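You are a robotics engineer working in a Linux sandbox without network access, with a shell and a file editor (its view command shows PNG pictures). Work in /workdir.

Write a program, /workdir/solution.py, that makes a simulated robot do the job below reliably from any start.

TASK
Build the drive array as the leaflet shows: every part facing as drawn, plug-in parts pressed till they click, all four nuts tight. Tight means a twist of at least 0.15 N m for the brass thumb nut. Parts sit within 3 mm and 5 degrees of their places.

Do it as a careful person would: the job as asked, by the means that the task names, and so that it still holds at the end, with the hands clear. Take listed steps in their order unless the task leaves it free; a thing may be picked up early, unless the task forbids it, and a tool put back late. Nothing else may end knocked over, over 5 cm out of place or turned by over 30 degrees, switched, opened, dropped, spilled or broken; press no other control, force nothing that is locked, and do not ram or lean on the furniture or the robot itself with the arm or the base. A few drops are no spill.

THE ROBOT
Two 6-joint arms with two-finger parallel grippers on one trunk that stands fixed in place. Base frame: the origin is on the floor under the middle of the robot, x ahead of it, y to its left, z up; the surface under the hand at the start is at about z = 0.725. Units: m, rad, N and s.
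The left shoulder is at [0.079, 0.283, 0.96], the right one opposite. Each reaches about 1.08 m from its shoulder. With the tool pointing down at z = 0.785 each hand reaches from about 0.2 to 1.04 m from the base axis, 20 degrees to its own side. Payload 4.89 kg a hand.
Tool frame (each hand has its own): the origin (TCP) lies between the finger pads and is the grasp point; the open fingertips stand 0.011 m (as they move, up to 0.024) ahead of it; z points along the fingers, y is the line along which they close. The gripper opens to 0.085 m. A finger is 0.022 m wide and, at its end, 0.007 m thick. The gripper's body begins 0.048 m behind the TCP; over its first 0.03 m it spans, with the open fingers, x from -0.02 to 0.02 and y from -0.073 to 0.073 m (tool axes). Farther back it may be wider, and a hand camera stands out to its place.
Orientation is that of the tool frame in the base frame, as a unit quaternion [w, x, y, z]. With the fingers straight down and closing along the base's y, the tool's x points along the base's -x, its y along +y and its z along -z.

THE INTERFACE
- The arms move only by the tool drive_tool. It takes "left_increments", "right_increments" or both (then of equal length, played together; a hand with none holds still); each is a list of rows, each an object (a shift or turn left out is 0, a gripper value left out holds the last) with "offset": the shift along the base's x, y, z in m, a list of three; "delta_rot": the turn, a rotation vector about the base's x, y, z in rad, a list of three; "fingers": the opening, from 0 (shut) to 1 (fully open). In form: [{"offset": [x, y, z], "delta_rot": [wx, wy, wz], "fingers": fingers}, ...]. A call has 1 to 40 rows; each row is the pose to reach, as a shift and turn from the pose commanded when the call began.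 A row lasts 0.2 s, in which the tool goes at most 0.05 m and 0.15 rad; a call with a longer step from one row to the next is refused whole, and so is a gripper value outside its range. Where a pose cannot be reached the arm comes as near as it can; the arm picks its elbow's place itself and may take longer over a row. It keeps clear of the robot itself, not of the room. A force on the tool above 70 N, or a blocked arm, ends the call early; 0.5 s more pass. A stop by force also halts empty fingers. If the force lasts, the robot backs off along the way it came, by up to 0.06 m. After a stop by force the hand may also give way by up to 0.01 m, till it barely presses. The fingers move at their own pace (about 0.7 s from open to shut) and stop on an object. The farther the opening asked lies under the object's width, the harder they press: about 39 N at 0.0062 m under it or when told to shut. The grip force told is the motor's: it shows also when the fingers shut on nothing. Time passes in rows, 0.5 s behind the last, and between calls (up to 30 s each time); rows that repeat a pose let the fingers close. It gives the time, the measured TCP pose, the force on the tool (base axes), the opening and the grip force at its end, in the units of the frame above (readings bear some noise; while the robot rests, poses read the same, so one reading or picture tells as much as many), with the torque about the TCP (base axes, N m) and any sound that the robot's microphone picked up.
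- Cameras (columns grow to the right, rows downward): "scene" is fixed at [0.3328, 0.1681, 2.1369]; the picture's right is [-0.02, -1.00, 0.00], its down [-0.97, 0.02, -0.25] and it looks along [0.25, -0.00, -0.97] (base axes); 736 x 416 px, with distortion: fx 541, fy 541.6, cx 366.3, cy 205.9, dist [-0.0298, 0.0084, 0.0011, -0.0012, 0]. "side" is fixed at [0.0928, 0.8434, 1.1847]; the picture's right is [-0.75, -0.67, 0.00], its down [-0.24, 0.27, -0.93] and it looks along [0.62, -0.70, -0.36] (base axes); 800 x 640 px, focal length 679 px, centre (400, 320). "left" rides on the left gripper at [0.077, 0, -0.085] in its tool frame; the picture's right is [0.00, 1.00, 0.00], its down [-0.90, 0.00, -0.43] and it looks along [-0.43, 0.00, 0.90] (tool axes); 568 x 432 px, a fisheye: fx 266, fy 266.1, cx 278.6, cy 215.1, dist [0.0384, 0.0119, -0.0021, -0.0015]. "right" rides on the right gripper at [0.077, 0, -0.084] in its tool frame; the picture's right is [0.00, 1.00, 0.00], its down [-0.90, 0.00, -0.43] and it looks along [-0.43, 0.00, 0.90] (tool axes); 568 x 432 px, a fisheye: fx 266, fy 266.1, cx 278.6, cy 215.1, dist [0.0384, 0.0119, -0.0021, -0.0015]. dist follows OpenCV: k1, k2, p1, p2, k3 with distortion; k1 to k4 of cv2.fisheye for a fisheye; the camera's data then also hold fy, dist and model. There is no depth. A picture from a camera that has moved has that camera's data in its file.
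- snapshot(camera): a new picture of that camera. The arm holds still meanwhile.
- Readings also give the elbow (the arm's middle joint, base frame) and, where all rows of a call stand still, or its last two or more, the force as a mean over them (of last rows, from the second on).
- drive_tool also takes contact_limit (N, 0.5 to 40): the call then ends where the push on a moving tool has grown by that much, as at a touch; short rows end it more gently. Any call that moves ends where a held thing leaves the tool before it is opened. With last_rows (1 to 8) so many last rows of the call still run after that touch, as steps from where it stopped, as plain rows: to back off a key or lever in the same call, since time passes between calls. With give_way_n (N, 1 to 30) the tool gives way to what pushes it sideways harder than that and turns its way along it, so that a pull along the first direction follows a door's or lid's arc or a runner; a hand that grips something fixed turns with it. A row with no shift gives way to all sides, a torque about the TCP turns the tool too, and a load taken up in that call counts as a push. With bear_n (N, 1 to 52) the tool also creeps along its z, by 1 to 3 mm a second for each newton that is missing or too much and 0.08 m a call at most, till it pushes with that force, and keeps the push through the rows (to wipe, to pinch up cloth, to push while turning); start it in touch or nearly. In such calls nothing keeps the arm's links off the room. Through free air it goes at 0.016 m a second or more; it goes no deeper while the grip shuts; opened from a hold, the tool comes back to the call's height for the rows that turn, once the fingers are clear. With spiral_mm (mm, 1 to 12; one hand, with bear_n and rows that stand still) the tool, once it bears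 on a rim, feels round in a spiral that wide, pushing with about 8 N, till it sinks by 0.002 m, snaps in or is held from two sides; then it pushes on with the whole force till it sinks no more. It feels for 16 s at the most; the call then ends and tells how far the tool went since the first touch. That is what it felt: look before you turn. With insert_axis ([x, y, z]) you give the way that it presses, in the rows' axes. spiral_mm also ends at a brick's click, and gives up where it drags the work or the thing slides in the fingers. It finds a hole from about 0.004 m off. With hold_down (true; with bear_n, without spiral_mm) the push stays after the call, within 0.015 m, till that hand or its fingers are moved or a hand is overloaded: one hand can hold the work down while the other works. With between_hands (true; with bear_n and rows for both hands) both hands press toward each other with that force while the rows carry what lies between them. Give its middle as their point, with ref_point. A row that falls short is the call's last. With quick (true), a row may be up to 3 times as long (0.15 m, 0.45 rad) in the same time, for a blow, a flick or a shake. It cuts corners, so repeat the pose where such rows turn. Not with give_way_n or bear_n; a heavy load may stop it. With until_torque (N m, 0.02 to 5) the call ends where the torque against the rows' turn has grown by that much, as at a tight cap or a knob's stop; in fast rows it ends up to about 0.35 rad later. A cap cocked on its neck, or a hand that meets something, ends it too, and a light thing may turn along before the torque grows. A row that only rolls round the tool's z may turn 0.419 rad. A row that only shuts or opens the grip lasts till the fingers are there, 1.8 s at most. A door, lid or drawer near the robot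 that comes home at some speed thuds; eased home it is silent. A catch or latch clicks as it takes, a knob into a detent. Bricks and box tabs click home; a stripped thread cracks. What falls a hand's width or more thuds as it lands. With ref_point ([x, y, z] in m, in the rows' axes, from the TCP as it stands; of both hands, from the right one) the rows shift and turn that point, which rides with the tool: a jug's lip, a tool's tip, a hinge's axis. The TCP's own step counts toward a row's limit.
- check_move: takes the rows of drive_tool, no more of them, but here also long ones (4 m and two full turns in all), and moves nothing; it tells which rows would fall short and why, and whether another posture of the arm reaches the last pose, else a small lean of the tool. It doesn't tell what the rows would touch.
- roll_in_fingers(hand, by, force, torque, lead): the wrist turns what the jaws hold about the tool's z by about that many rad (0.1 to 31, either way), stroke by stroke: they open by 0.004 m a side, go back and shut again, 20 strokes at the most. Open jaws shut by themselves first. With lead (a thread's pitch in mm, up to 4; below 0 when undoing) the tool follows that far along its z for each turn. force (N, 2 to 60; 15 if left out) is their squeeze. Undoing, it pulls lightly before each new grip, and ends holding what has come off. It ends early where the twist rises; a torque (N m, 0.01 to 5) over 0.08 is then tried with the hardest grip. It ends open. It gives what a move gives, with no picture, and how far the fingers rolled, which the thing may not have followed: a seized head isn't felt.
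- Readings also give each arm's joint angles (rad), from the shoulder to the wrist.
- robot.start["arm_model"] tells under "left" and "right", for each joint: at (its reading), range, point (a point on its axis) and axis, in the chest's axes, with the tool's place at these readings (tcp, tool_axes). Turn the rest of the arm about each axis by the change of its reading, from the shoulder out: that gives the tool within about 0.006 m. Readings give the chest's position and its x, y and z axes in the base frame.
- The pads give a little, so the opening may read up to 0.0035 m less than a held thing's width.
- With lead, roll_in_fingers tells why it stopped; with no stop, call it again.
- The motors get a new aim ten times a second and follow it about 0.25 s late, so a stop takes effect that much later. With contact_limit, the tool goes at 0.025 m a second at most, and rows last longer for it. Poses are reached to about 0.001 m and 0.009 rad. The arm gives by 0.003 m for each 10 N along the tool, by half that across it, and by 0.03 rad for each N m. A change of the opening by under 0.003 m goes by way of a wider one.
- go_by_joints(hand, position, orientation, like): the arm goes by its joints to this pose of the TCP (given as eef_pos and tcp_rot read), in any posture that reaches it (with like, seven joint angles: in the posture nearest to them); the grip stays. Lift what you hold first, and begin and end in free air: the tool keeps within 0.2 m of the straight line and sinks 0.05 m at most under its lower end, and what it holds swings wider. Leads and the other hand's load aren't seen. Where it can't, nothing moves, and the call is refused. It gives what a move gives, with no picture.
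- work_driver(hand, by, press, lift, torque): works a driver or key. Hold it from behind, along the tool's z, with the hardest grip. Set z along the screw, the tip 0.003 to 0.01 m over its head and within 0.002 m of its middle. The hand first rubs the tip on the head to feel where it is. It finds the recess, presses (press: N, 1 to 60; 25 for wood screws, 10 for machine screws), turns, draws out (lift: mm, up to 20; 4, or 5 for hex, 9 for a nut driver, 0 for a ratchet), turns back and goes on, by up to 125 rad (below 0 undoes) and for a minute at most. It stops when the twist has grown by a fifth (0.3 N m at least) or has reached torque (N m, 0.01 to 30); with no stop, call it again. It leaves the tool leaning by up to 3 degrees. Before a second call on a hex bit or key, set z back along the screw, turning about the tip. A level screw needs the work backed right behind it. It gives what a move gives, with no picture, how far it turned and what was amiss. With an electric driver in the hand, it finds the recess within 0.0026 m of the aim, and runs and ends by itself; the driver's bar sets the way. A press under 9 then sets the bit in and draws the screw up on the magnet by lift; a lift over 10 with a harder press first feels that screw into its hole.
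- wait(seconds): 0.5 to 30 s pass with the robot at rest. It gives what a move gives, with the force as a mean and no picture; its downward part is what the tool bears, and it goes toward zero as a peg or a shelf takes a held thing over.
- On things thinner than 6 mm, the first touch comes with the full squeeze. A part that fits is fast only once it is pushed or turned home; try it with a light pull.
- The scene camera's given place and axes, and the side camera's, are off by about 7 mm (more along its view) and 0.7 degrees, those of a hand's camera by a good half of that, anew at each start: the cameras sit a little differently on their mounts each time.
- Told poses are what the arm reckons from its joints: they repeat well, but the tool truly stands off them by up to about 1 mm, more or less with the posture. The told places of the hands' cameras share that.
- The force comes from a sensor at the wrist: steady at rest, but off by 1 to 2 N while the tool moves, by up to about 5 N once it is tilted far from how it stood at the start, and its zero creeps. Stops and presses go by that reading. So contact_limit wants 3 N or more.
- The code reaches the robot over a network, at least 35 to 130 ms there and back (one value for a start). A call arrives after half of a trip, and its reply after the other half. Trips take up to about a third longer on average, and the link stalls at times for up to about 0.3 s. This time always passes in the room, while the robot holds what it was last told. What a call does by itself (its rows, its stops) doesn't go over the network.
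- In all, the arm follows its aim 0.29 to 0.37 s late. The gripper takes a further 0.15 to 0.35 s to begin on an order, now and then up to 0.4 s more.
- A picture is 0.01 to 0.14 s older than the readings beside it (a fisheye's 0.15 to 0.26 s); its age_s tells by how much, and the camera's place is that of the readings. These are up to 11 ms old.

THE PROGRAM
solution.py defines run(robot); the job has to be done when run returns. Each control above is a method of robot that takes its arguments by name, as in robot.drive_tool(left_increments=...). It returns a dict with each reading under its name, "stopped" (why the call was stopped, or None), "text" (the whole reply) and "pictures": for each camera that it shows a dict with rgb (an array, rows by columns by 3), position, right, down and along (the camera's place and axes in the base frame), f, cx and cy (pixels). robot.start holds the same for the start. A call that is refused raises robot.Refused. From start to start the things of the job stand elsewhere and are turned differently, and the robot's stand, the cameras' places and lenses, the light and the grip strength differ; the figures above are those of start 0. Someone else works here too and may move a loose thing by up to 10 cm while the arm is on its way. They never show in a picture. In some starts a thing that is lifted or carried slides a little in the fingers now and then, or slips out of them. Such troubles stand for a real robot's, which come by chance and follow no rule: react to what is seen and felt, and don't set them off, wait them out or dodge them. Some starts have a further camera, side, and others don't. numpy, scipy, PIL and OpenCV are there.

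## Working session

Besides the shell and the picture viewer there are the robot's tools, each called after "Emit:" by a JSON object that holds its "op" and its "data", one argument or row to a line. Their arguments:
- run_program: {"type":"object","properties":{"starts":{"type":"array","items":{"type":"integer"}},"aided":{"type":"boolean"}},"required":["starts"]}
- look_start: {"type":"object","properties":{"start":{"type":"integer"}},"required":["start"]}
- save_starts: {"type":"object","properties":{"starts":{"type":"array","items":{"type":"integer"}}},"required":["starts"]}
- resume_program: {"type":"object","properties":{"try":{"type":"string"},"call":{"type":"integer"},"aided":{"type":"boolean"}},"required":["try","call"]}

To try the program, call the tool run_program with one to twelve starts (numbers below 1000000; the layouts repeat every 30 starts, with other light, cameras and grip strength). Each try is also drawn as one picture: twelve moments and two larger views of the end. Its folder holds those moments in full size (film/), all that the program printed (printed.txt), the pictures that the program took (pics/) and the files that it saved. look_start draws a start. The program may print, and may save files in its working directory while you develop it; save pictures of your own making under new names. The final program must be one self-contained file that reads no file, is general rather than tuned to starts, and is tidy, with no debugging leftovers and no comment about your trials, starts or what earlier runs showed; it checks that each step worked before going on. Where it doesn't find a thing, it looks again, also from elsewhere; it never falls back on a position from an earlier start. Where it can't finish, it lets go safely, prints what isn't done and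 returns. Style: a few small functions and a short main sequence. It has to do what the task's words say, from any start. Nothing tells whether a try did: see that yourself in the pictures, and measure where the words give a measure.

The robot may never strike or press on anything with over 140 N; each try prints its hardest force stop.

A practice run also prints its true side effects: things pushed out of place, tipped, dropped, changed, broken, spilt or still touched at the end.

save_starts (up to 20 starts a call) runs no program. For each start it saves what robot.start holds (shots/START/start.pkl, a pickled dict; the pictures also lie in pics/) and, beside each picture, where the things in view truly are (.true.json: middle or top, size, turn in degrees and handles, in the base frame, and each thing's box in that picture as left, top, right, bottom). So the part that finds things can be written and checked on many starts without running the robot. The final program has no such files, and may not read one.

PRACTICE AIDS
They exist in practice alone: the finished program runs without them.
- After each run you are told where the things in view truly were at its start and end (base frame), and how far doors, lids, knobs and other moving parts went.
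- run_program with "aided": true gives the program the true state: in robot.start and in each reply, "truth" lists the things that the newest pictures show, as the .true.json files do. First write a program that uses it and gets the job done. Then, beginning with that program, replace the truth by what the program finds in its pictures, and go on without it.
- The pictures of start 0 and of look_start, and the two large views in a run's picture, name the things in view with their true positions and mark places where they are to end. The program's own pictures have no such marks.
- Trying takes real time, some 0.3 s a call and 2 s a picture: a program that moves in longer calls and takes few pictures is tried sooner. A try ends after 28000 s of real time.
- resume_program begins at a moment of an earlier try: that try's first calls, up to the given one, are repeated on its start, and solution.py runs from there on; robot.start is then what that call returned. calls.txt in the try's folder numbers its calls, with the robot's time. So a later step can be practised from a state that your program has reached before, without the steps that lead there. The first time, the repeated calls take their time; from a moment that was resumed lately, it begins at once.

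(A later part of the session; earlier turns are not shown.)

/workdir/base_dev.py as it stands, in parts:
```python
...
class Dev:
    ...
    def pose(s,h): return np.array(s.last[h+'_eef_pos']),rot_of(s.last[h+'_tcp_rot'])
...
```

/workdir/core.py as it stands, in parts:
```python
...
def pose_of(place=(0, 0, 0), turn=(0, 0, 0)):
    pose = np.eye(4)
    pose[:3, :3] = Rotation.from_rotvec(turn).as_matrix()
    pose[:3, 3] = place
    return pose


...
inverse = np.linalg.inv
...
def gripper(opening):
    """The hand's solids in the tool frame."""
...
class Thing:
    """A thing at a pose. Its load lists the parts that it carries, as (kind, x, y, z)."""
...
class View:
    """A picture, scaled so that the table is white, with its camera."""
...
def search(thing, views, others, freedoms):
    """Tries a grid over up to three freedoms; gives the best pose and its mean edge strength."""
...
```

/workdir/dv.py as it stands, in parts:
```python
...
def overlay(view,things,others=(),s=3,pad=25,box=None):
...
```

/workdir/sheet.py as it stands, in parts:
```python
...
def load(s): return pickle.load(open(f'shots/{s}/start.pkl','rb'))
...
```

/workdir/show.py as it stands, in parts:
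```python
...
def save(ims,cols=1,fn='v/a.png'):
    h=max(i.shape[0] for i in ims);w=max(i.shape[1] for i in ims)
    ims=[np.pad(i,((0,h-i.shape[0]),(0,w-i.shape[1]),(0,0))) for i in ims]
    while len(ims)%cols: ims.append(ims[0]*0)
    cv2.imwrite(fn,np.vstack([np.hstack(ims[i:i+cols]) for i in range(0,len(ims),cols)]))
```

```bash
cd /workdir && python - <<'EOF'
import re,collections
L=[l.split() for l in open('runs/010_start105/calls.txt')]; lab={}
for l in open('runs/010_start105/printed.txt'):
    m=re.match(r'#(\d+) +(\w+)',l)
    if m and m[2] in('shut','touch','spiral','rolled','over'): lab[int(m[1])]=m[2]
T=collections.defaultdict(list); t0=0
for n,t,_,k in L:
    T[lab.get(int(n),k)].append(float(t)-t0); t0=float(t)
for k,v in T.items(): print(k,len(v),round(sum(v)),[round(x) for x in sorted(v)[-8:]])
EOF
sed -n '/#15[0-9] =====/,/#190/p' runs/010_start101/printed.txt | sed 's/ size \[.*//; s/F \[[^]]*\]//' | cut -c1-150 | head -40; grep found runs/010_start101/printed.txt | head -14;  grep "found\|Trouble: the top\|Trouble: the fing\|top plate" runs/010_start112/printed.txt | cut -c1-150
```

```text
drive_tool 195 605 [5, 5, 6, 6, 6, 11, 13, 35]
snapshot 107 11 [0, 0, 0, 0, 0, 0, 0, 0]
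shut 14 22 [2, 2, 2, 2, 2, 2, 2, 2]
over 14 38 [3, 3, 3, 3, 3, 4, 4, 4]
touch 14 28 [2, 2, 2, 2, 2, 2, 3, 3]
spiral 8 61 [3, 3, 6, 7, 8, 8, 8, 17]
rolled 13 753 [63, 63, 63, 65, 66, 66, 66, 86]
#38 found tray [840.4 -50. 725. ][-90.1  0.  0. ] 70,83
#38 found rack [648.2 -34.3 725. ][-101.2  0.   0. ] 59,65
#38 found top plate [791.4 430.6 725. ][1.5 0. 0. ] 89,38
#38 found heat sink [636. 139.6 725. ][-138.8  0.   0. ] 81,87
#38 found battery [631.1 345.2 725. ][118.1  0.  0. ] 79,79
#38 found fan [ 728. -170.1 725.5][34.2 0.4 -2. ] 95,85
#38 found fan [1108.2 446.9 726.3][174.4  1.2  4.5] 82,34
#38 found nut [662.7 574.5 725. ][-9.4 0.  0. ] 88,71
#38 found nut [616.8 488.9 725. ][20.6 0.  0. ] 89,69
#38 found nut [605.4 237.1 725. ][20.6 0.  0. ] 68,46
#38 found nut [1085.7 352.4 725. ][20.6 0.  0. ] 100,26
#186 found fan [1076.4 360.8 735.3][-53.6  0.1 67.5] 63,86
#38 found tray [ 839.7 -201.6 725. ][-90.2  0.  0. ] 66,80
#38 found rack [ 683.9 -192.3 725. ][-68.4  0.  0. ] 62,64
#38 found top plate [795.3 338.5 725. ][64.6 0.  0. ] 78,68
#38 found heat sink [608.9 152. 725. ][95.9 0.  0. ] 85,84
#38 found battery [669.4 -19.1 725. ][-138.7  0.   0. ] 70,78
#38 found fan [ 971.8 -285.9 724.5][-145.   1.   1.3] 94,86
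#38 found fan [ 853.1 -305.2 728.7][-100.9  9.1  -1.2] 96,73
#38 found nut [605.5 223.4 725. ][5.6 0. 0. ] 90,75
#38 found nut [659.5 132.9 725. ][5.6 0. 0. ] 79,65
#38 found nut [590.5 348.3 725. ][28.1 0.  0. ] 87,74
#38 found nut [685.5 40.3 725. ][-9.4 0.  0. ] 83,58
#293 ===== ('top plate', 0, 0, 136) left tilt 0 width 0.014 0.032 0.032 0.31
#301 locate top plate [795.3 337.7 725. ][64.6 0.  0. ] 92,55 0.69 by [-0.7 -0.3 0. ][0. 0. 0.]
#303 locate top plate [795.3 337.7 725. ][64.6 0.  0. ] 53,51 0.38 by [-0. 0. 0.][0. 0. 0.]
Trouble: the fingers missed the top plate
#307 ===== ('top plate', 0, 0, 136) left tilt 0 width 0.014 0.032 0.032 0.06
#313 locate top plate [824.7 367.3 725. ][66.1 0.  0. ] 28,54 0.21 by [ 39.4 -13.9  0. ][1.5 0. 0. ]
#321 found top plate [857.4 392.4 725. ][66.2 0.  0. ] 89,57
Trouble: the top plate had been moved
#322 ===== ('top plate', 0, 0, 136) left tilt 0 width 0.014 0.032 0.032 0.06
#328 locate top plate [857.2 392.4 725. ][66.2 0.  0. ] 92,59 0.71 by [-0.1 0.2 0. ][0. 0. 0.]
#330 locate top plate [857.4 392.7 725. ][66.2 0.  0. ] 88,60 0.68 by [ 0.3 -0.1 0. ][0. 0. 0.]
```

```bash
cd /workdir && export OMP_NUM_THREADS=1 OPENBLAS_NUM_THREADS=1 && ls runs/010_start101/pics | sed -n '9,12p' && cat > rv.py <<'EOF'
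from dv import *
import glob,sys,core
def loadrun(d):
    d=glob.glob(f'runs/*{d}')[-1] if not d.startswith('runs') else d
    L=pickle.load(open(d+'/log.pkl','rb')); F=sorted(f for f in glob.glob(d+'/pics/*.png') if not f.split('/')[-1].startswith('000'))
    assert len(F)>=len(L),(len(F),len(L))
    for (n,p),f in zip(L.items(),F): p['file']=f
    return L
def V(L,n,mount=None):
    p=L[n]; p=dict(p,rgb=cv2.imread(p['file'])[...,::-1])
    if p['camera']=='scene': return View(p)
    if mount is None: mount=p['mount']
    if mount is None: mount=next((q['mount'] for q in L.values() if q['camera']==p['camera'] and q['mount'] is not None),None)
    hands=[Thing('hand',p['tool'],shape=gripper(round(p['opening'],3)))]
    if p['held']: hands.append(Thing(p['held'][0],p['tool']@inverse(p['held'][1])))
    return View(p,mount,hands)
def TH(L,n): return [Thing(*t) for t in L[n]['things']]
def full(v,things=(),s=1): return overlay(v,things,s=s,box=(0,0,*v.image.shape[1::-1]))
EOF
python - <<'EOF'
from rv import *
L=loadrun('010_start101'); print(list(L)[:22],[n for n in L if 165<n<190])
T=TH(L,min(n for n in L if n>39))
show.save([full(V(L,n),[t for t in T if t.kind in('fan','nut','leaflet')]) for n in list(L)[13:17]+[n for n in L if 165<n<190][:2]],3)
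EOF
```

```text
004_scene.json
004_scene.png
007_right.json
007_right.png
[3, 5, 7, 9, 12, 14, 16, 18, 21, 23, 26, 28, 30, 32, 34, 36, 38, 40, 42, 48, 50, 55] [167, 170, 174, 177, 179, 182, 184, 186]
```

View /workdir/v/a.png

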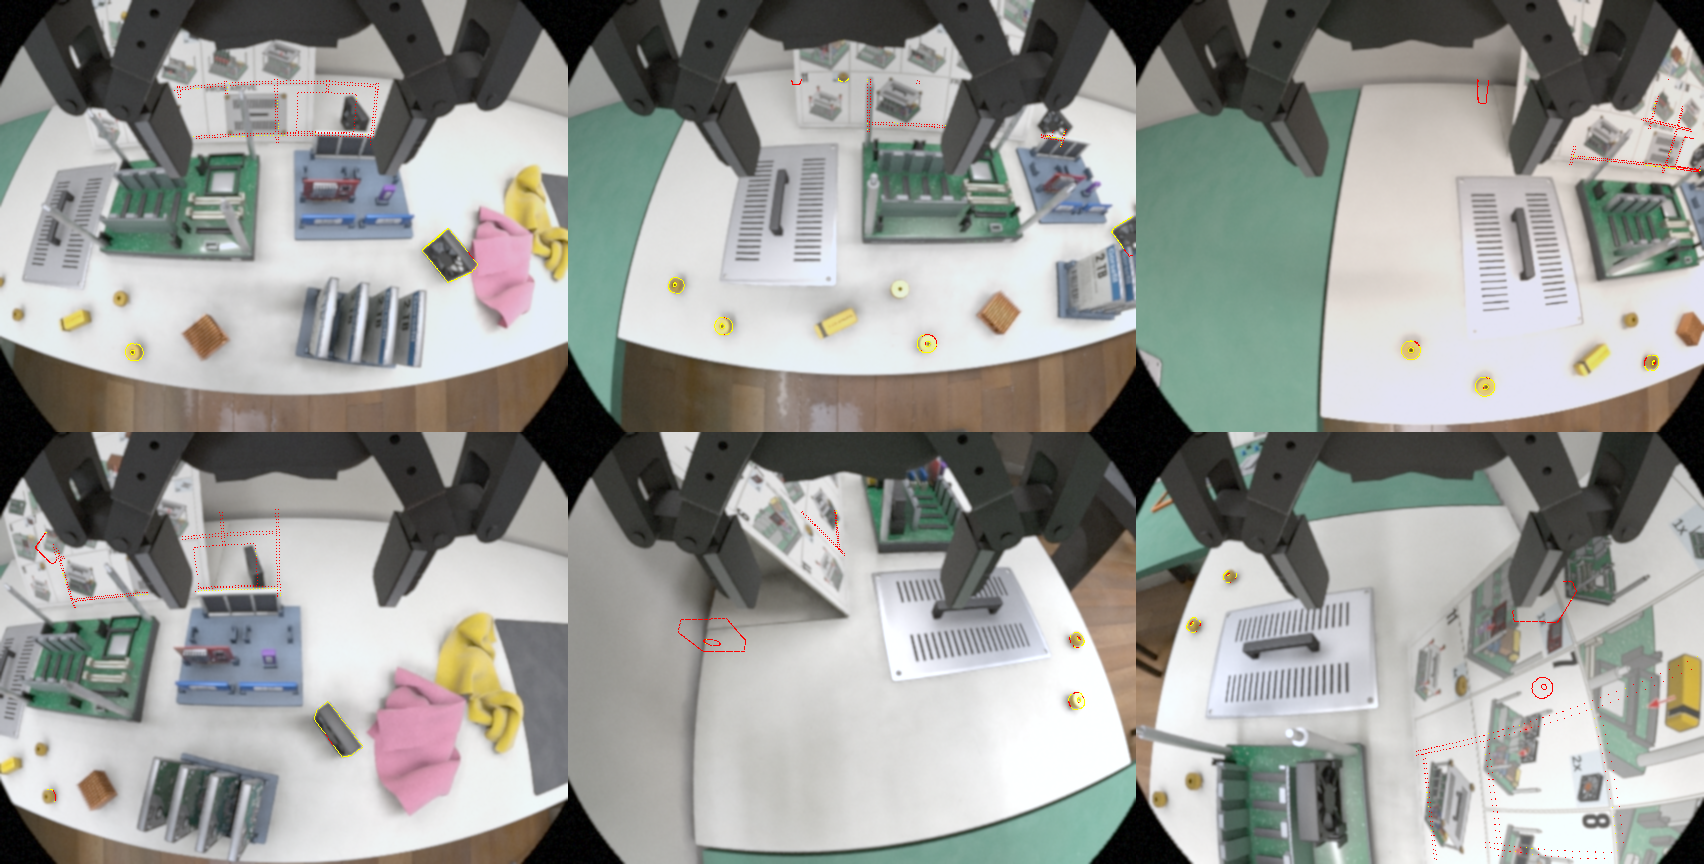

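```bash
cd /workdir && export OMP_NUM_THREADS=1 OPENBLAS_NUM_THREADS=1 && python - <<'EOF'
from rv import *
for f in sorted(glob.glob('/tmp/cal*.pkl2')):
    m,bp,l=pickle.load(open(f,'rb')); print(f[8:10],(l@pose_of(-.15*Y))[:2,3].round(3),end=' ')
print()
for s in (101,105,108,112):
    L=loadrun(f'010_start{s}'); ks=list(L)
    for n in (ks[1],ks[18]):
        T=TH(L,n); print(s,(inverse(T[0].pose)@T[1].pose@pose_of(-.15*Y))[:2,3].round(3),end=' ')
    base=TH(L,ks[15])[0]; views=[V(L,n) for n in ks[8:17]]
    up=base.pose @ pose_of((0, 0.125, 0), 1.016 * X) @ pose_of(0.15 * Y); lw=np.hstack([0.025 * base.pose[:3, :2].T, np.zeros((2, 3))])
    print([(round(r[1],2),*np.rint((inverse(base.pose)@r[0].pose@pose_of(-.15*Y))[:2,3]*1000).astype(int).tolist()) for x in np.linspace(-.12,.12,7) for r in [search(Thing('leaflet',up@pose_of(x*X)),views,[base],lw)]])
EOF
grep -n "170\|171\|172" runs/010_start101/calls.txt | head -4; grep "#17[01]" runs/010_start101/printed.txt | cut -c1-600
```

```text
62 [0.    0.127] 63 [-0.035  0.13 ] 64 [0.    0.127] 65 [0.011 0.123] 66 [0.   0.13] 69 [-0.02   0.122] 72 [-0.    0.13] 74 [0.    0.123] 80 [-0.05  0.12] 82 [-0.003  0.127] 84 [0.   0.13] 88 [-0.     0.124] 
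101 [-0.012  0.12 ] 101 [0.099 0.131] [(np.float64(0.15), -141, 119), (np.float64(0.14), -94, 118), (np.float64(0.17), -15, 115), (np.float64(0.19), -14, 115), (np.float64(0.15), 19, 115), (np.float64(0.14), 68, 116), (np.float64(0.15), 114, 116)]
105 [0.    0.133] 105 [-0.002  0.137] [(np.float64(0.15), -115, 126), (np.float64(0.14), -81, 126), (np.float64(0.15), -34, 126), (np.float64(0.21), 0, 126), (np.float64(0.17), 50, 126), (np.float64(0.16), 81, 126), (np.float64(0.15), 127, 126)]
108 [0.051 0.129] 108 [0.052 0.12 ] [(np.float64(0.15), -109, 121), (np.float64(0.14), -64, 121), (np.float64(0.15), -30, 121), (np.float64(0.16), 5, 121), (np.float64(0.21), 52, 121), (np.float64(0.19), 63, 119), (np.float64(0.18), 132, 121)]
112 [-0.003  0.138] 112 [0.104 0.128] [(np.float64(0.14), -131, 118), (np.float64(0.16), -84, 119), (np.float64(0.16), -49, 117), (np.float64(0.22), -3, 117), (np.float64(0.17), 29, 117), (np.float64(0.16), 79, 116), (np.float64(0.16), 127, 129)]
66:66 172.1 s drive_tool
67:67 172.2 s snapshot
170:170 395.7 s snapshot
171:171 399.1 s drive_tool
  !!#171 drive_tool stops so far: 1, the hardest at 70 N | stopped in row 14 (left hand): the force on the tool passed its limit at 70 N (the readings are from after the stop); the commanded pose is now the measured one
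```

```bash
cd /workdir && cat > lg.py <<'EOF'
import re,sys,glob,numpy as np
def num(s): return np.array(s.replace('-',' -').replace('e -','e-').split(),float)
for d in sorted(glob.glob(f'runs/{sys.argv[1]}*')):
    f=d+'/notes.txt' if glob.glob(d+'/notes.txt') else d+'/printed.txt'
    print('\n'+d[5:],end=': ')
    for l in open(f):
        if m:=re.search(r"===== \('(\w+).*\) (\w)\w+ tilt (\S+) width (\S+)",l): print(f" | {m[1][:3]}{m[2].upper()}{abs(float(m[3])) or ''}",end='')
        elif m:=re.search(r'in hand.* true \[([^]]*)\] (\S+)(?: tilt (\S+))?',l):
            v=num(m[1])
            if 2.6<np.linalg.norm(v)<30 or (m[3] and float(m[3])>1 and np.linalg.norm(v)<30): print(f' H{v}T{m[3]}',end='')
        elif m:=re.search(r'^#\d+ +(touch|spiral|press|poke) rel \[([^]]*)\]',l): print(f" {m[1][0]}{num(m[2])[2]:.0f}{'*' if 'snap' in l else ''}",end='')
        elif m:=re.search(r'^#\d+ +rolled rel \[([^]]*)\]',l): print(f" r{num(m[1])[2]:.0f}{'*' if 'asked for' in l else ''}",end='')
        elif m:=re.search(r'seated.* true \[([^]]*)\] (\S+)',l):
            v=num(m[1])
            if 2.6<np.linalg.norm(v)<30: print(f' S{v}',end='')
        elif m:=re.match(r'#(\d+) (slide|relay|clear) (\w+)',l): print(f' <{m[2]} {m[3]}>',end='')
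        elif m:=re.match(r'(?:#(\d+) )?Trouble: (.*)',l): print(f' !{m[1] or ""}({m[2].replace("the ","")[:70]})',end='')
        elif 'thud' in l and '!!' in l: print(' THUD'+l.split()[0],end='')
        elif re.match(r'\w*Error|Not done|.*Refused',l): print(' '+l.strip()[:150],end='')
EOF
python lg.py 010 | sed 's/| dri[LR][0-9.]* !(drive needs another grip) //g'
```

```text
010_start101:  | batL t-0* | memL t10 s-1* | memL t10 s-0* | heaL t-0* | booL0.2 t6 s0* | conL0.2 t12 s-0* | fanL t1 s0 <relay fan> !(left arm was stopped: stopped in row 14 (left hand): force on tool pas) <relay fan> !(fan had been moved) !(fan cannot be brought to its seat) !(fan cannot be brought to its seat) | dusR0.4 t-0 s-0 | topL t11 s-0 S[ 1.8 -2.   0. ] | nutL t6 r4 r1 r-0* | nutL t6 r4 r1 r1* | nutL t6 r4 r1 r0* !(nut cannot be brought to its seat) !(nut cannot be brought to its seat) !(nut cannot be brought to its seat) !(nut cannot be brought to its seat)
010_start105:  | batL t-0* | memL t10 s0* | memL t11 s0* | heaL t-1* | booL t7 s-0* | conL0.2 t12 s-4* | fanL t2 s0 | fanL t14 s0 | dusL0.2 H[ 0.8 -0.3 -6.5]TNone H[ 0.4 -0.1 -6.3]TNone t6 s6 | topL t0 s-3 | nutL t6 r2 r-0 r-1* S[-2.7  0.6 -0. ] | nutL t6 r4 r2 r2* | nutL t5 r4 r1 r-0* | nutL t6 r7 r5 r4 r4*
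010_start108:  <slide base> | batL !(battery had been moved) | batL t6 s0* | memL t10 s0* | memL t10 s0* | heaL t1 s0* | booL0.2 t6 s-1* | conL0.2 t13 s-0* | fanL t1 s1 | fanL0.2 t22 s-0 | dusR t0 s-0 | topL t0 s-1 | nutL t6 r4 r2 r2* | nutL t6 r4 r2 r2* | nutL t6 r3 r1 r0* | nutL t7 r5 r3 r2*
010_start112:  <slide base> | batR t6 s-1* | memR t8 s-16* | memR t9 s-9* | heaR t4 s-8* | booR t6 s-1* | conR0.2 t12 s-22* | fanR0.4 t24 s0 S[-3.   0.4  0. ] <relay fan> | fanR0.2 t18 s1 | dusR t23 s-1 | topL !(fingers missed top plate) | topL !(top plate had been moved) | topL t0 s-0 | nutL t6 r4 r2 r1* | nutL t6 r4 r3 r2* !(nut cannot be brought to its seat) !(nut cannot be brought to its seat) !(nut cannot be brought to its seat) !(nut cannot be brought to its seat) | nutL t6 r4 r3 r3*
```

```bash
cd /workdir && ls && wc -l src/*.py dbg.py && cat build.sh && cat src/a_head.py src/b_models.py
```

```text
ba.py
base_dev.py
build.sh
cal24.pkl
cal9.pkl
core.py
dbg.py
dv.py
exp1.py
exp2.py
exp3.py
exp4.py
exp_head.py
faces.py
geo.py
leaf.py
lf.py
lg.py
m1.py
m2.py
m3.py
map.py
ortho.py
pics
pl.py
pp.sh
runs
rv.py
sheet.py
shots
show.py
solution.py
src
start0
sv.py
sv2.py
sweep.pkl
sweep.py
t1.py
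t2.py
t3.py
t4.py
t5.py
t6.py
tr.py
v
v1.py
why.py
   61 src/a_head.py
  232 src/b_models.py
  205 src/c_vision.py
  180 src/c_xfind.py
  130 src/d_arm.py
  167 src/f_plan.py
  176 src/g_bench.py
  213 src/h_steps.py
   16 src/z_main.py
   56 dbg.py
 1436 total
#!/bin/bash
# build.sh: with logging;  build.sh final: without
cd /workdir; cat src/*.py dbg.py > core.py
if [ "$1" = final ]; then cat src/*.py | grep -v '# DBG$' > solution.py; else cp core.py solution.py; fi
"""Builds the drive array as its leaflet shows.

Every thing is a small model of coloured solids. The models are fitted to the edges in the
pictures to find the things, and the same models keep the hands clear of them. The kit's own
axes: x to the right, y to the back, z up, with the origin in the middle of the underside.
"""
import collections
import functools
import itertools

import cv2
import numpy as np
from scipy.optimize import least_squares
from scipy.spatial.transform import Rotation

MM = 0.001
TABLE = 0.725
X, Y, Z = np.eye(3)


class Trouble(Exception):
    """A step did not work."""


# ---------------------------------------------------------------- poses

def pose_of(place=(0, 0, 0), turn=(0, 0, 0)):
    pose = np.eye(4)
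    pose[:3, :3] = Rotation.from_rotvec(turn).as_matrix()
    pose[:3, 3] = place
    return pose


def shifted(pose, shift):
    return pose_of(shift) @ pose


def turned(pose, turn):
    """The pose turned about its own origin, by a rotation vector in the room's axes."""
    return pose_of(pose[:3, 3], turn) @ shifted(pose, -pose[:3, 3])


def carry(pose, points):
    return np.asarray(points) @ pose[:3, :3].T + pose[:3, 3]


def turn_between(start, end):
    return Rotation.from_matrix(end[:3, :3] @ start[:3, :3].T).as_rotvec()


def yaw_of(pose):
    return np.arctan2(pose[1, 0], pose[0, 0])


def unit(vectors):
    return vectors / (np.linalg.norm(vectors, axis=-1, keepdims=True) + 1e-12)


inverse = np.linalg.inv
length = np.linalg.norm


# ---------------------------------------------------------------- models (sizes in mm)

# Colours as shares of the table's white. UNSEEN solids hide things and are kept clear of,
# but their looks are not relied on.
WHITE, UNSEEN = (1, 1, 1), (np.nan,) * 3
BLACK, DARK, STEEL, BRIGHT = (.12, .12, .12), (.22, .22, .22), (.55, .56, .58), (.8, .8, .82)
GREEN, CREAM, SLATE, BLUE = (.1, .32, .18), (.72, .68, .55), (.3, .37, .47), (.1, .27, .65)
YELLOW, BRASS, COPPER, ORANGE = (.95, .75, .1), (.7, .5, .12), (.55, .25, .12), (.75, .35, .12)
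PURPLE, RED = (.45, .17, .65), (.55, .12, .12)


def box(x, y, wide, deep, low, high, colour, round_about=-1):
    """A solid: a box, or a cylinder about the given axis."""
    return x - wide / 2, y - deep / 2, low, x + wide / 2, y + deep / 2, high, *colour, round_about


def frame(x, y, wide, deep, low, high, colour, wall=2.5):
    """Four walls, by their outer size."""
    return ([box(x + s * (wide - wall) / 2, y, wall, deep, low, high, colour) for s in (-1, 1)]
            + [box(x, y + s * (deep - wall) / 2, wide, wall, low, high, colour) for s in (-1, 1)])


def guides(x, y, wide, deep, low, high, colour, lips=8):
    """Two channels that hold an upright part by its ends, by their outer size."""
    return [solid for s in (-1, 1) for solid in (
        box(x + s * (wide - 2.5) / 2, y, 2.5, deep, low, high, colour),
        box(x + s * (wide - lips) / 2, y - deep / 2 + 1, lips, 2, low, high, colour),
        box(x + s * (wide - lips) / 2, y + deep / 2 - 1, lips, 2, low, high, colour))]


def drive_cage(x, y, low, high, colour):
    """Two ribbed walls with four slots between them."""
    ribs = [(-28, 12.5), (0, 12.5), (28, 12.5), (-50.5, 2), (50.5, 2)]
    return [solid for s in (-1, 1) for solid in (
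        box(x, y + s * 37.8, 103, 2, low, high, colour),
        *[box(x + at, y + s * 33.5, wide, 7, low, high, colour) for at, wide in ribs])]


class Model:
    """A set of solids."""

    def __init__(self, solids):
        rows = np.array(solids, float)
        self.low, self.high = rows[:, :3] * MM, rows[:, 3:6] * MM
        self.colour, self.round = rows[:, 6:9], rows[:, 9].astype(int)
        self.middles, self.halves = (self.low + self.high) / 2, (self.high - self.low) / 2
        self.middle = (self.low.min(0) + self.high.max(0)) / 2
        self.size = self.high.max(0) - self.low.min(0)
        self.radius = length(self.size) / 2

    def outline(self):
        """Points along the edges, and the tangents there."""
        seen = np.flatnonzero(np.isfinite(self.colour[:, 0]))
        return np.hsplit(np.vstack([self.edges(i, MM + self.radius / 70) for i in seen]), 2)

    def edges(self, i, spacing):
        middle, half, rows = self.middles[i], self.halves[i], []
        for axis in range(3):
            a, b, c = np.roll(np.diag(half), -axis, axis=0)
            if self.round[i] < 0:
                count = int(2 * half[axis] / spacing)
                rows += [[*(middle + a * (2 * k + 1 - count) / count + b * s + c * t), *unit(a)]
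                         for k in range(count) for s in (-1, 1) for t in (-1, 1)]
            elif self.round[i] == axis:
                for t in np.linspace(0, 2 * np.pi, max(12, int(7 * length(b) / spacing)), False):
                    rows += [[*(middle + a * s + b * np.cos(t) + c * np.sin(t)),
                              *unit(c * np.cos(t) - b * np.sin(t))] for s in (-1, 1)]
        return np.reshape(rows, (-1, 6))


POSTS = [(-106, 71), (106, -71), (106, 71), (-106, -71)]
SOLIDS = {
    'base': [
        box(0, 0, 200, 130, 0, 3, UNSEEN), box(0, 0, 231, 161, 3, 21.5, DARK),
        box(0, 0, 229.5, 159.5, 21, 22.6, GREEN),
        box(66.2, 28, 30, 30, 22, 26, BRIGHT),
        *frame(66.1, 28, 44.6, 44.6, 22, 31.5, BLACK, 2), *frame(66.1, 64.1, 55.3, 23.7, 22, 32.5, BLACK),
        *[solid for y in (-5.2, -26.2) for solid in (
            box(64, y, 72, 8.5, 22, 32.5, CREAM), *guides(64, y, 74.5, 10, 22, 42.5, CREAM, 6))],
        box(64, -47.2, 48, 6.4, 22, 32.5, BLACK), *guides(64, -47.3, 76, 7.7, 22, 50.5, BLACK, 6),
        *frame(64, -69.6, 17.4, 10, 22, 35.5, BRIGHT, 2),
        *guides(-65, 50, 67, 21.6, 22, 51.5, BLACK), *guides(3, 50, 67, 21.6, 22, 51.5, BLACK),
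        *guides(-38.2, -66.1, 119, 13, 22, 51.5, BLACK), *drive_cage(-40.2, -12, 22, 67, STEEL),
        *[box(x, -12, 9.8, 48.6, 22, 26.5, BLACK) for x in (-82, -54, -26, 2)],
        *[box(x, y, 11, 11, 22, 136, UNSEEN, 2) for x, y in POSTS],
        *[box(x, y, 6, 6, 136, 149, UNSEEN, 2) for x, y in POSTS]],
    'tray': [
        box(0, 0, 168, 150, 0, 8, SLATE), *guides(0, 60, 119, 12, 8, 20, SLATE),
        *[solid for x in (-41, 41) for solid in guides(x, 22, 67, 21, 8, 20, SLATE)],
        *[solid for x in (-41, 41) for solid in guides(x, -56, 75, 10, 8, 20, SLATE)],
        *guides(-38, -20, 76, 8, 8, 20, SLATE), *frame(42, -20, 18, 11, 8, 18, SLATE)],
    'rack': [box(0, 0, 124, 86, 0, 8, SLATE), box(0, 0, 84, 60, 7, 8.2, BLACK), *drive_cage(0, 0, 8, 24, SLATE)],
    'battery': [box(0, 0, 50, 18, 0, 20, YELLOW), box(17.5, 0, 5, 18.4, 0, 20.2, BLACK)],
    'memory module': [box(0, 0, 68, 4, 0, 30, BLUE)],
    'heat sink': [box(0, 0, 40, 40, 0, 24, COPPER)],
    'boot stick': [box(0, 0, 17, 8, 12, 41, PURPLE), box(0, 0, 12, 4.5, 0, 12, BRIGHT)],
    'controller card': [box(0, 0, 70, 1.6, 0, 54, RED), box(-12, -4, 30, 7, 15, 47, UNSEEN)],
    'fan': [box(0, 0, 60, 15, 0, 60, BLACK), box(0, -7.5, 20, 0.4, 20, 40, ORANGE, 1)],
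    'dust filter': [box(0, 0, 112, 6, 0, 56, WHITE), box(0, 0, 104, 6.2, 4, 52, DARK)],
    'drive': [box(0, 0, 9.5, 70, 0, 100, (.9, .9, .92)), box(4.5, 0, 0.6, 70, 0, 100, (.2, .26, .24)),
              box(-4.5, 0, 0.6, 70, 0, 82, (.62, .62, .62)), box(-4.5, 0, 0.6, 70, 82, 100, (.2, .38, .6))],
    'top plate': [
        box(0, 0, 230, 160, 0, 3, STEEL), box(0, 0, 93, 13, 20, 28, BLACK),
        *[box(x, 0, 12, 13, 3, 20, BLACK) for x in (-40, 40)],
        *[box(x, y, 4, 36, 2, 3.1, BLACK) for x in range(-81, 82, 9) for y in (-42, 42)],
        *[box(x, y, 8, 8, 0, 3.1, UNSEEN, 2) for x, y in POSTS]],
    'nut': [box(0, 0, 22, 22, 6, 14, BRASS, 2), box(0, 0, 12, 12, 0, 6, UNSEEN, 2),
            box(0, 0, 6, 6, 0, 14.1, BLACK, 2)],
    'leaflet': [
        box(0, 0, 420, 300, -30, 0, WHITE), box(121, -105, 96, 66, 0, 0.1, STEEL),
        *[box(x, -30, 4, 258, 0, 0.1, DARK) for x in (-202, 40, 202)],
        *[box(x, 13, 4, 172, 0, 0.1, DARK) for x in (-121, -40, 121)],
        *[box(0, y, 404, 4, 0, 0.1, DARK) for y in (-142, -56, 30, 117)]],
    'wall': [box(0, 350, 4000, 60, 0, 2000, WHITE)],
}

# How many turns about the upright leave a part as it was.
SYMMETRY = {'heat sink': 2, 'top plate': 2, 'nut': 8}

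# What the tray and the rack hold, and where (mm).
HOLDS = {
    'tray': (('memory module', -41, -56, 8), ('memory module', 41, -56, 8),
             ('controller card', -38, -20, 8), ('boot stick', 42, -20, 8), ('dust filter', 0, 60, 8)),
    'rack': tuple(('drive', x, 0, 8) for x in (-42, -14, 14, 42)),
}


@functools.cache
def model_of(kind, load=()):
    """A thing's model, together with the parts that it carries."""
    return Model(SOLIDS[kind] + [np.add(solid, [*place, *place, 0, 0, 0, 0])
                                 for part, *place in load for solid in SOLIDS[part]])


def fingertip(opening):
    """How far the fingertips stand ahead of the TCP (m) at this opening (m)."""
    return np.sqrt(0.0575 ** 2 - (opening / 2 - 0.0057) ** 2) - 0.033


@functools.cache
def gripper(opening):
    """The hand's solids in the tool frame."""
    pad, tip, swing = opening / 2 / MM, fingertip(opening) / MM, opening / 0.085
    solids = [box(0, 0, 40, 76, -100, -48, UNSEEN), box(-43, 0, 26, 30, -118, -80, UNSEEN),
              box(55, 0, 46, 10, -125, -102, UNSEEN), box(0, 0, 76, 44, -290, -98, UNSEEN),
              box(0, 0, 44, 76, -290, -98, UNSEEN), box(0, 0, 62, 62, -290, -98, UNSEEN)]
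    outer = np.linspace((pad + 25, tip - 50), (55.5 + 7 * swing, -65 - 22 * swing), 7)
    inner = np.linspace((pad + 8, tip - 44), (13, -76), 7)
    for s in (-1, 1):
        solids += [box(0, s * (pad + 3.6), 22, 7.2, tip - 10, tip, UNSEEN),
                   box(0, s * (pad + 6), 22, 12, tip - 38, tip - 10, UNSEEN),
                   box(0, s * (pad + 14), 30, 20, tip - 52, tip - 38, UNSEEN),
                   *[box(0, s * y, 39, 14, z - 7, z + 7, UNSEEN) for y, z in inner[:5]],
                   box(0, s * 45, 30, 20, -92, -60, UNSEEN),
                   *[box(0, s * y, 30, 15, z - 7, z + 7, UNSEEN) for y, z in outer]]
    return Model(solids)


CAMERA_BOX = Model([box(82, 0, 38, 28, -115, -81, UNSEEN)])


class Thing:
    """A thing at a pose. Its load lists the parts that it carries, as (kind, x, y, z)."""

    def __init__(self, kind, pose, load=(), shape=None):
        self.kind, self.pose, self.load, self.shape = kind, pose, load, shape

    @property
    def model(self):
        return self.shape or model_of(self.kind, self.load)

    @property
    def middle(self):
        return carry(self.pose, self.model.middle)

    def at(self, pose):
        return Thing(self.kind, pose, self.load, self.shape)

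    def part(self, slot):
        """The part in a slot of this thing, or, with no slot, the thing itself."""
        return Thing(slot[0], self.pose @ pose_of(np.array(slot[1:]) * MM)) if slot else self


def cast(origin, rays, things):
    """How far each ray goes, and the colour that it meets."""
    depth, colour = np.full(len(rays), np.inf), np.ones((len(rays), 3))
    for thing in things:
        model, towards = thing.model, thing.middle - origin
        near = np.flatnonzero(length(np.cross(rays, towards), axis=1) < model.radius)
        if not near.size:
            continue
        start = carry(inverse(thing.pose), origin)
        way = (rays[near] @ thing.pose[:3, :3]).T[:, :, None] + 1e-12
        a, b = (model.low - start).T[:, None] / way, (model.high - start).T[:, None] / way
        enter, leave = np.minimum(a, b).max(0), np.maximum(a, b).min(0)
        for i in np.flatnonzero(model.round >= 0):
            across = np.arange(3) != model.round[i]
            off, flat = (start - model.middles[i])[across], way[across, :, 0]
            square = (flat ** 2).sum(0)
            closest = -off @ flat / square
            chord = closest ** 2 - (off @ off - model.halves[i][across][0] ** 2) / square
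            chord = np.sign(chord) * np.sqrt(abs(chord))
            enter[:, i] = np.maximum(enter[:, i], closest - chord)
            leave[:, i] = np.minimum(leave[:, i], closest + chord)
        enter[(enter > leave) | (enter < 0)] = np.inf
        first, reach = enter.argmin(1), enter.min(1)
        nearer = reach < depth[near]
        depth[near[nearer]], colour[near[nearer]] = reach[nearer], model.colour[first[nearer]]
    return depth, colour


def gap(thing, others, enough=0.02):
    """The least gap between a thing and the others (below 0 where they overlap)."""
    least, mine, middles = enough, thing.pose[:3, :3].T, carry(thing.pose, thing.model.middles)
    for other in others:
        theirs, model = other.pose[:3, :3].T, other.model
        apart = abs(carry(inverse(other.pose), middles) - model.middle) - model.size / 2
        near = (apart - thing.model.halves @ abs(mine @ theirs.T)).max(1) < least
        if near.any():
            crossed = np.cross(mine[:, None], theirs).reshape(9, 3)
            axes = np.vstack([mine, theirs, unit(crossed[length(crossed, axis=1) > 0.01])]).T
            apart = (middles[near] @ axes)[:, None] - carry(other.pose, model.middles) @ axes
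            spans = (thing.model.halves[near] @ abs(mine @ axes))[:, None] + model.halves @ abs(theirs @ axes)
            least = min(least, (abs(apart) - spans).max(2).min())
    return least


def lowest(things):
    return min((carry(thing.pose, thing.model.middles)[:, 2]
                - thing.model.halves @ abs(thing.pose[2, :3])).min() for thing in things)
```

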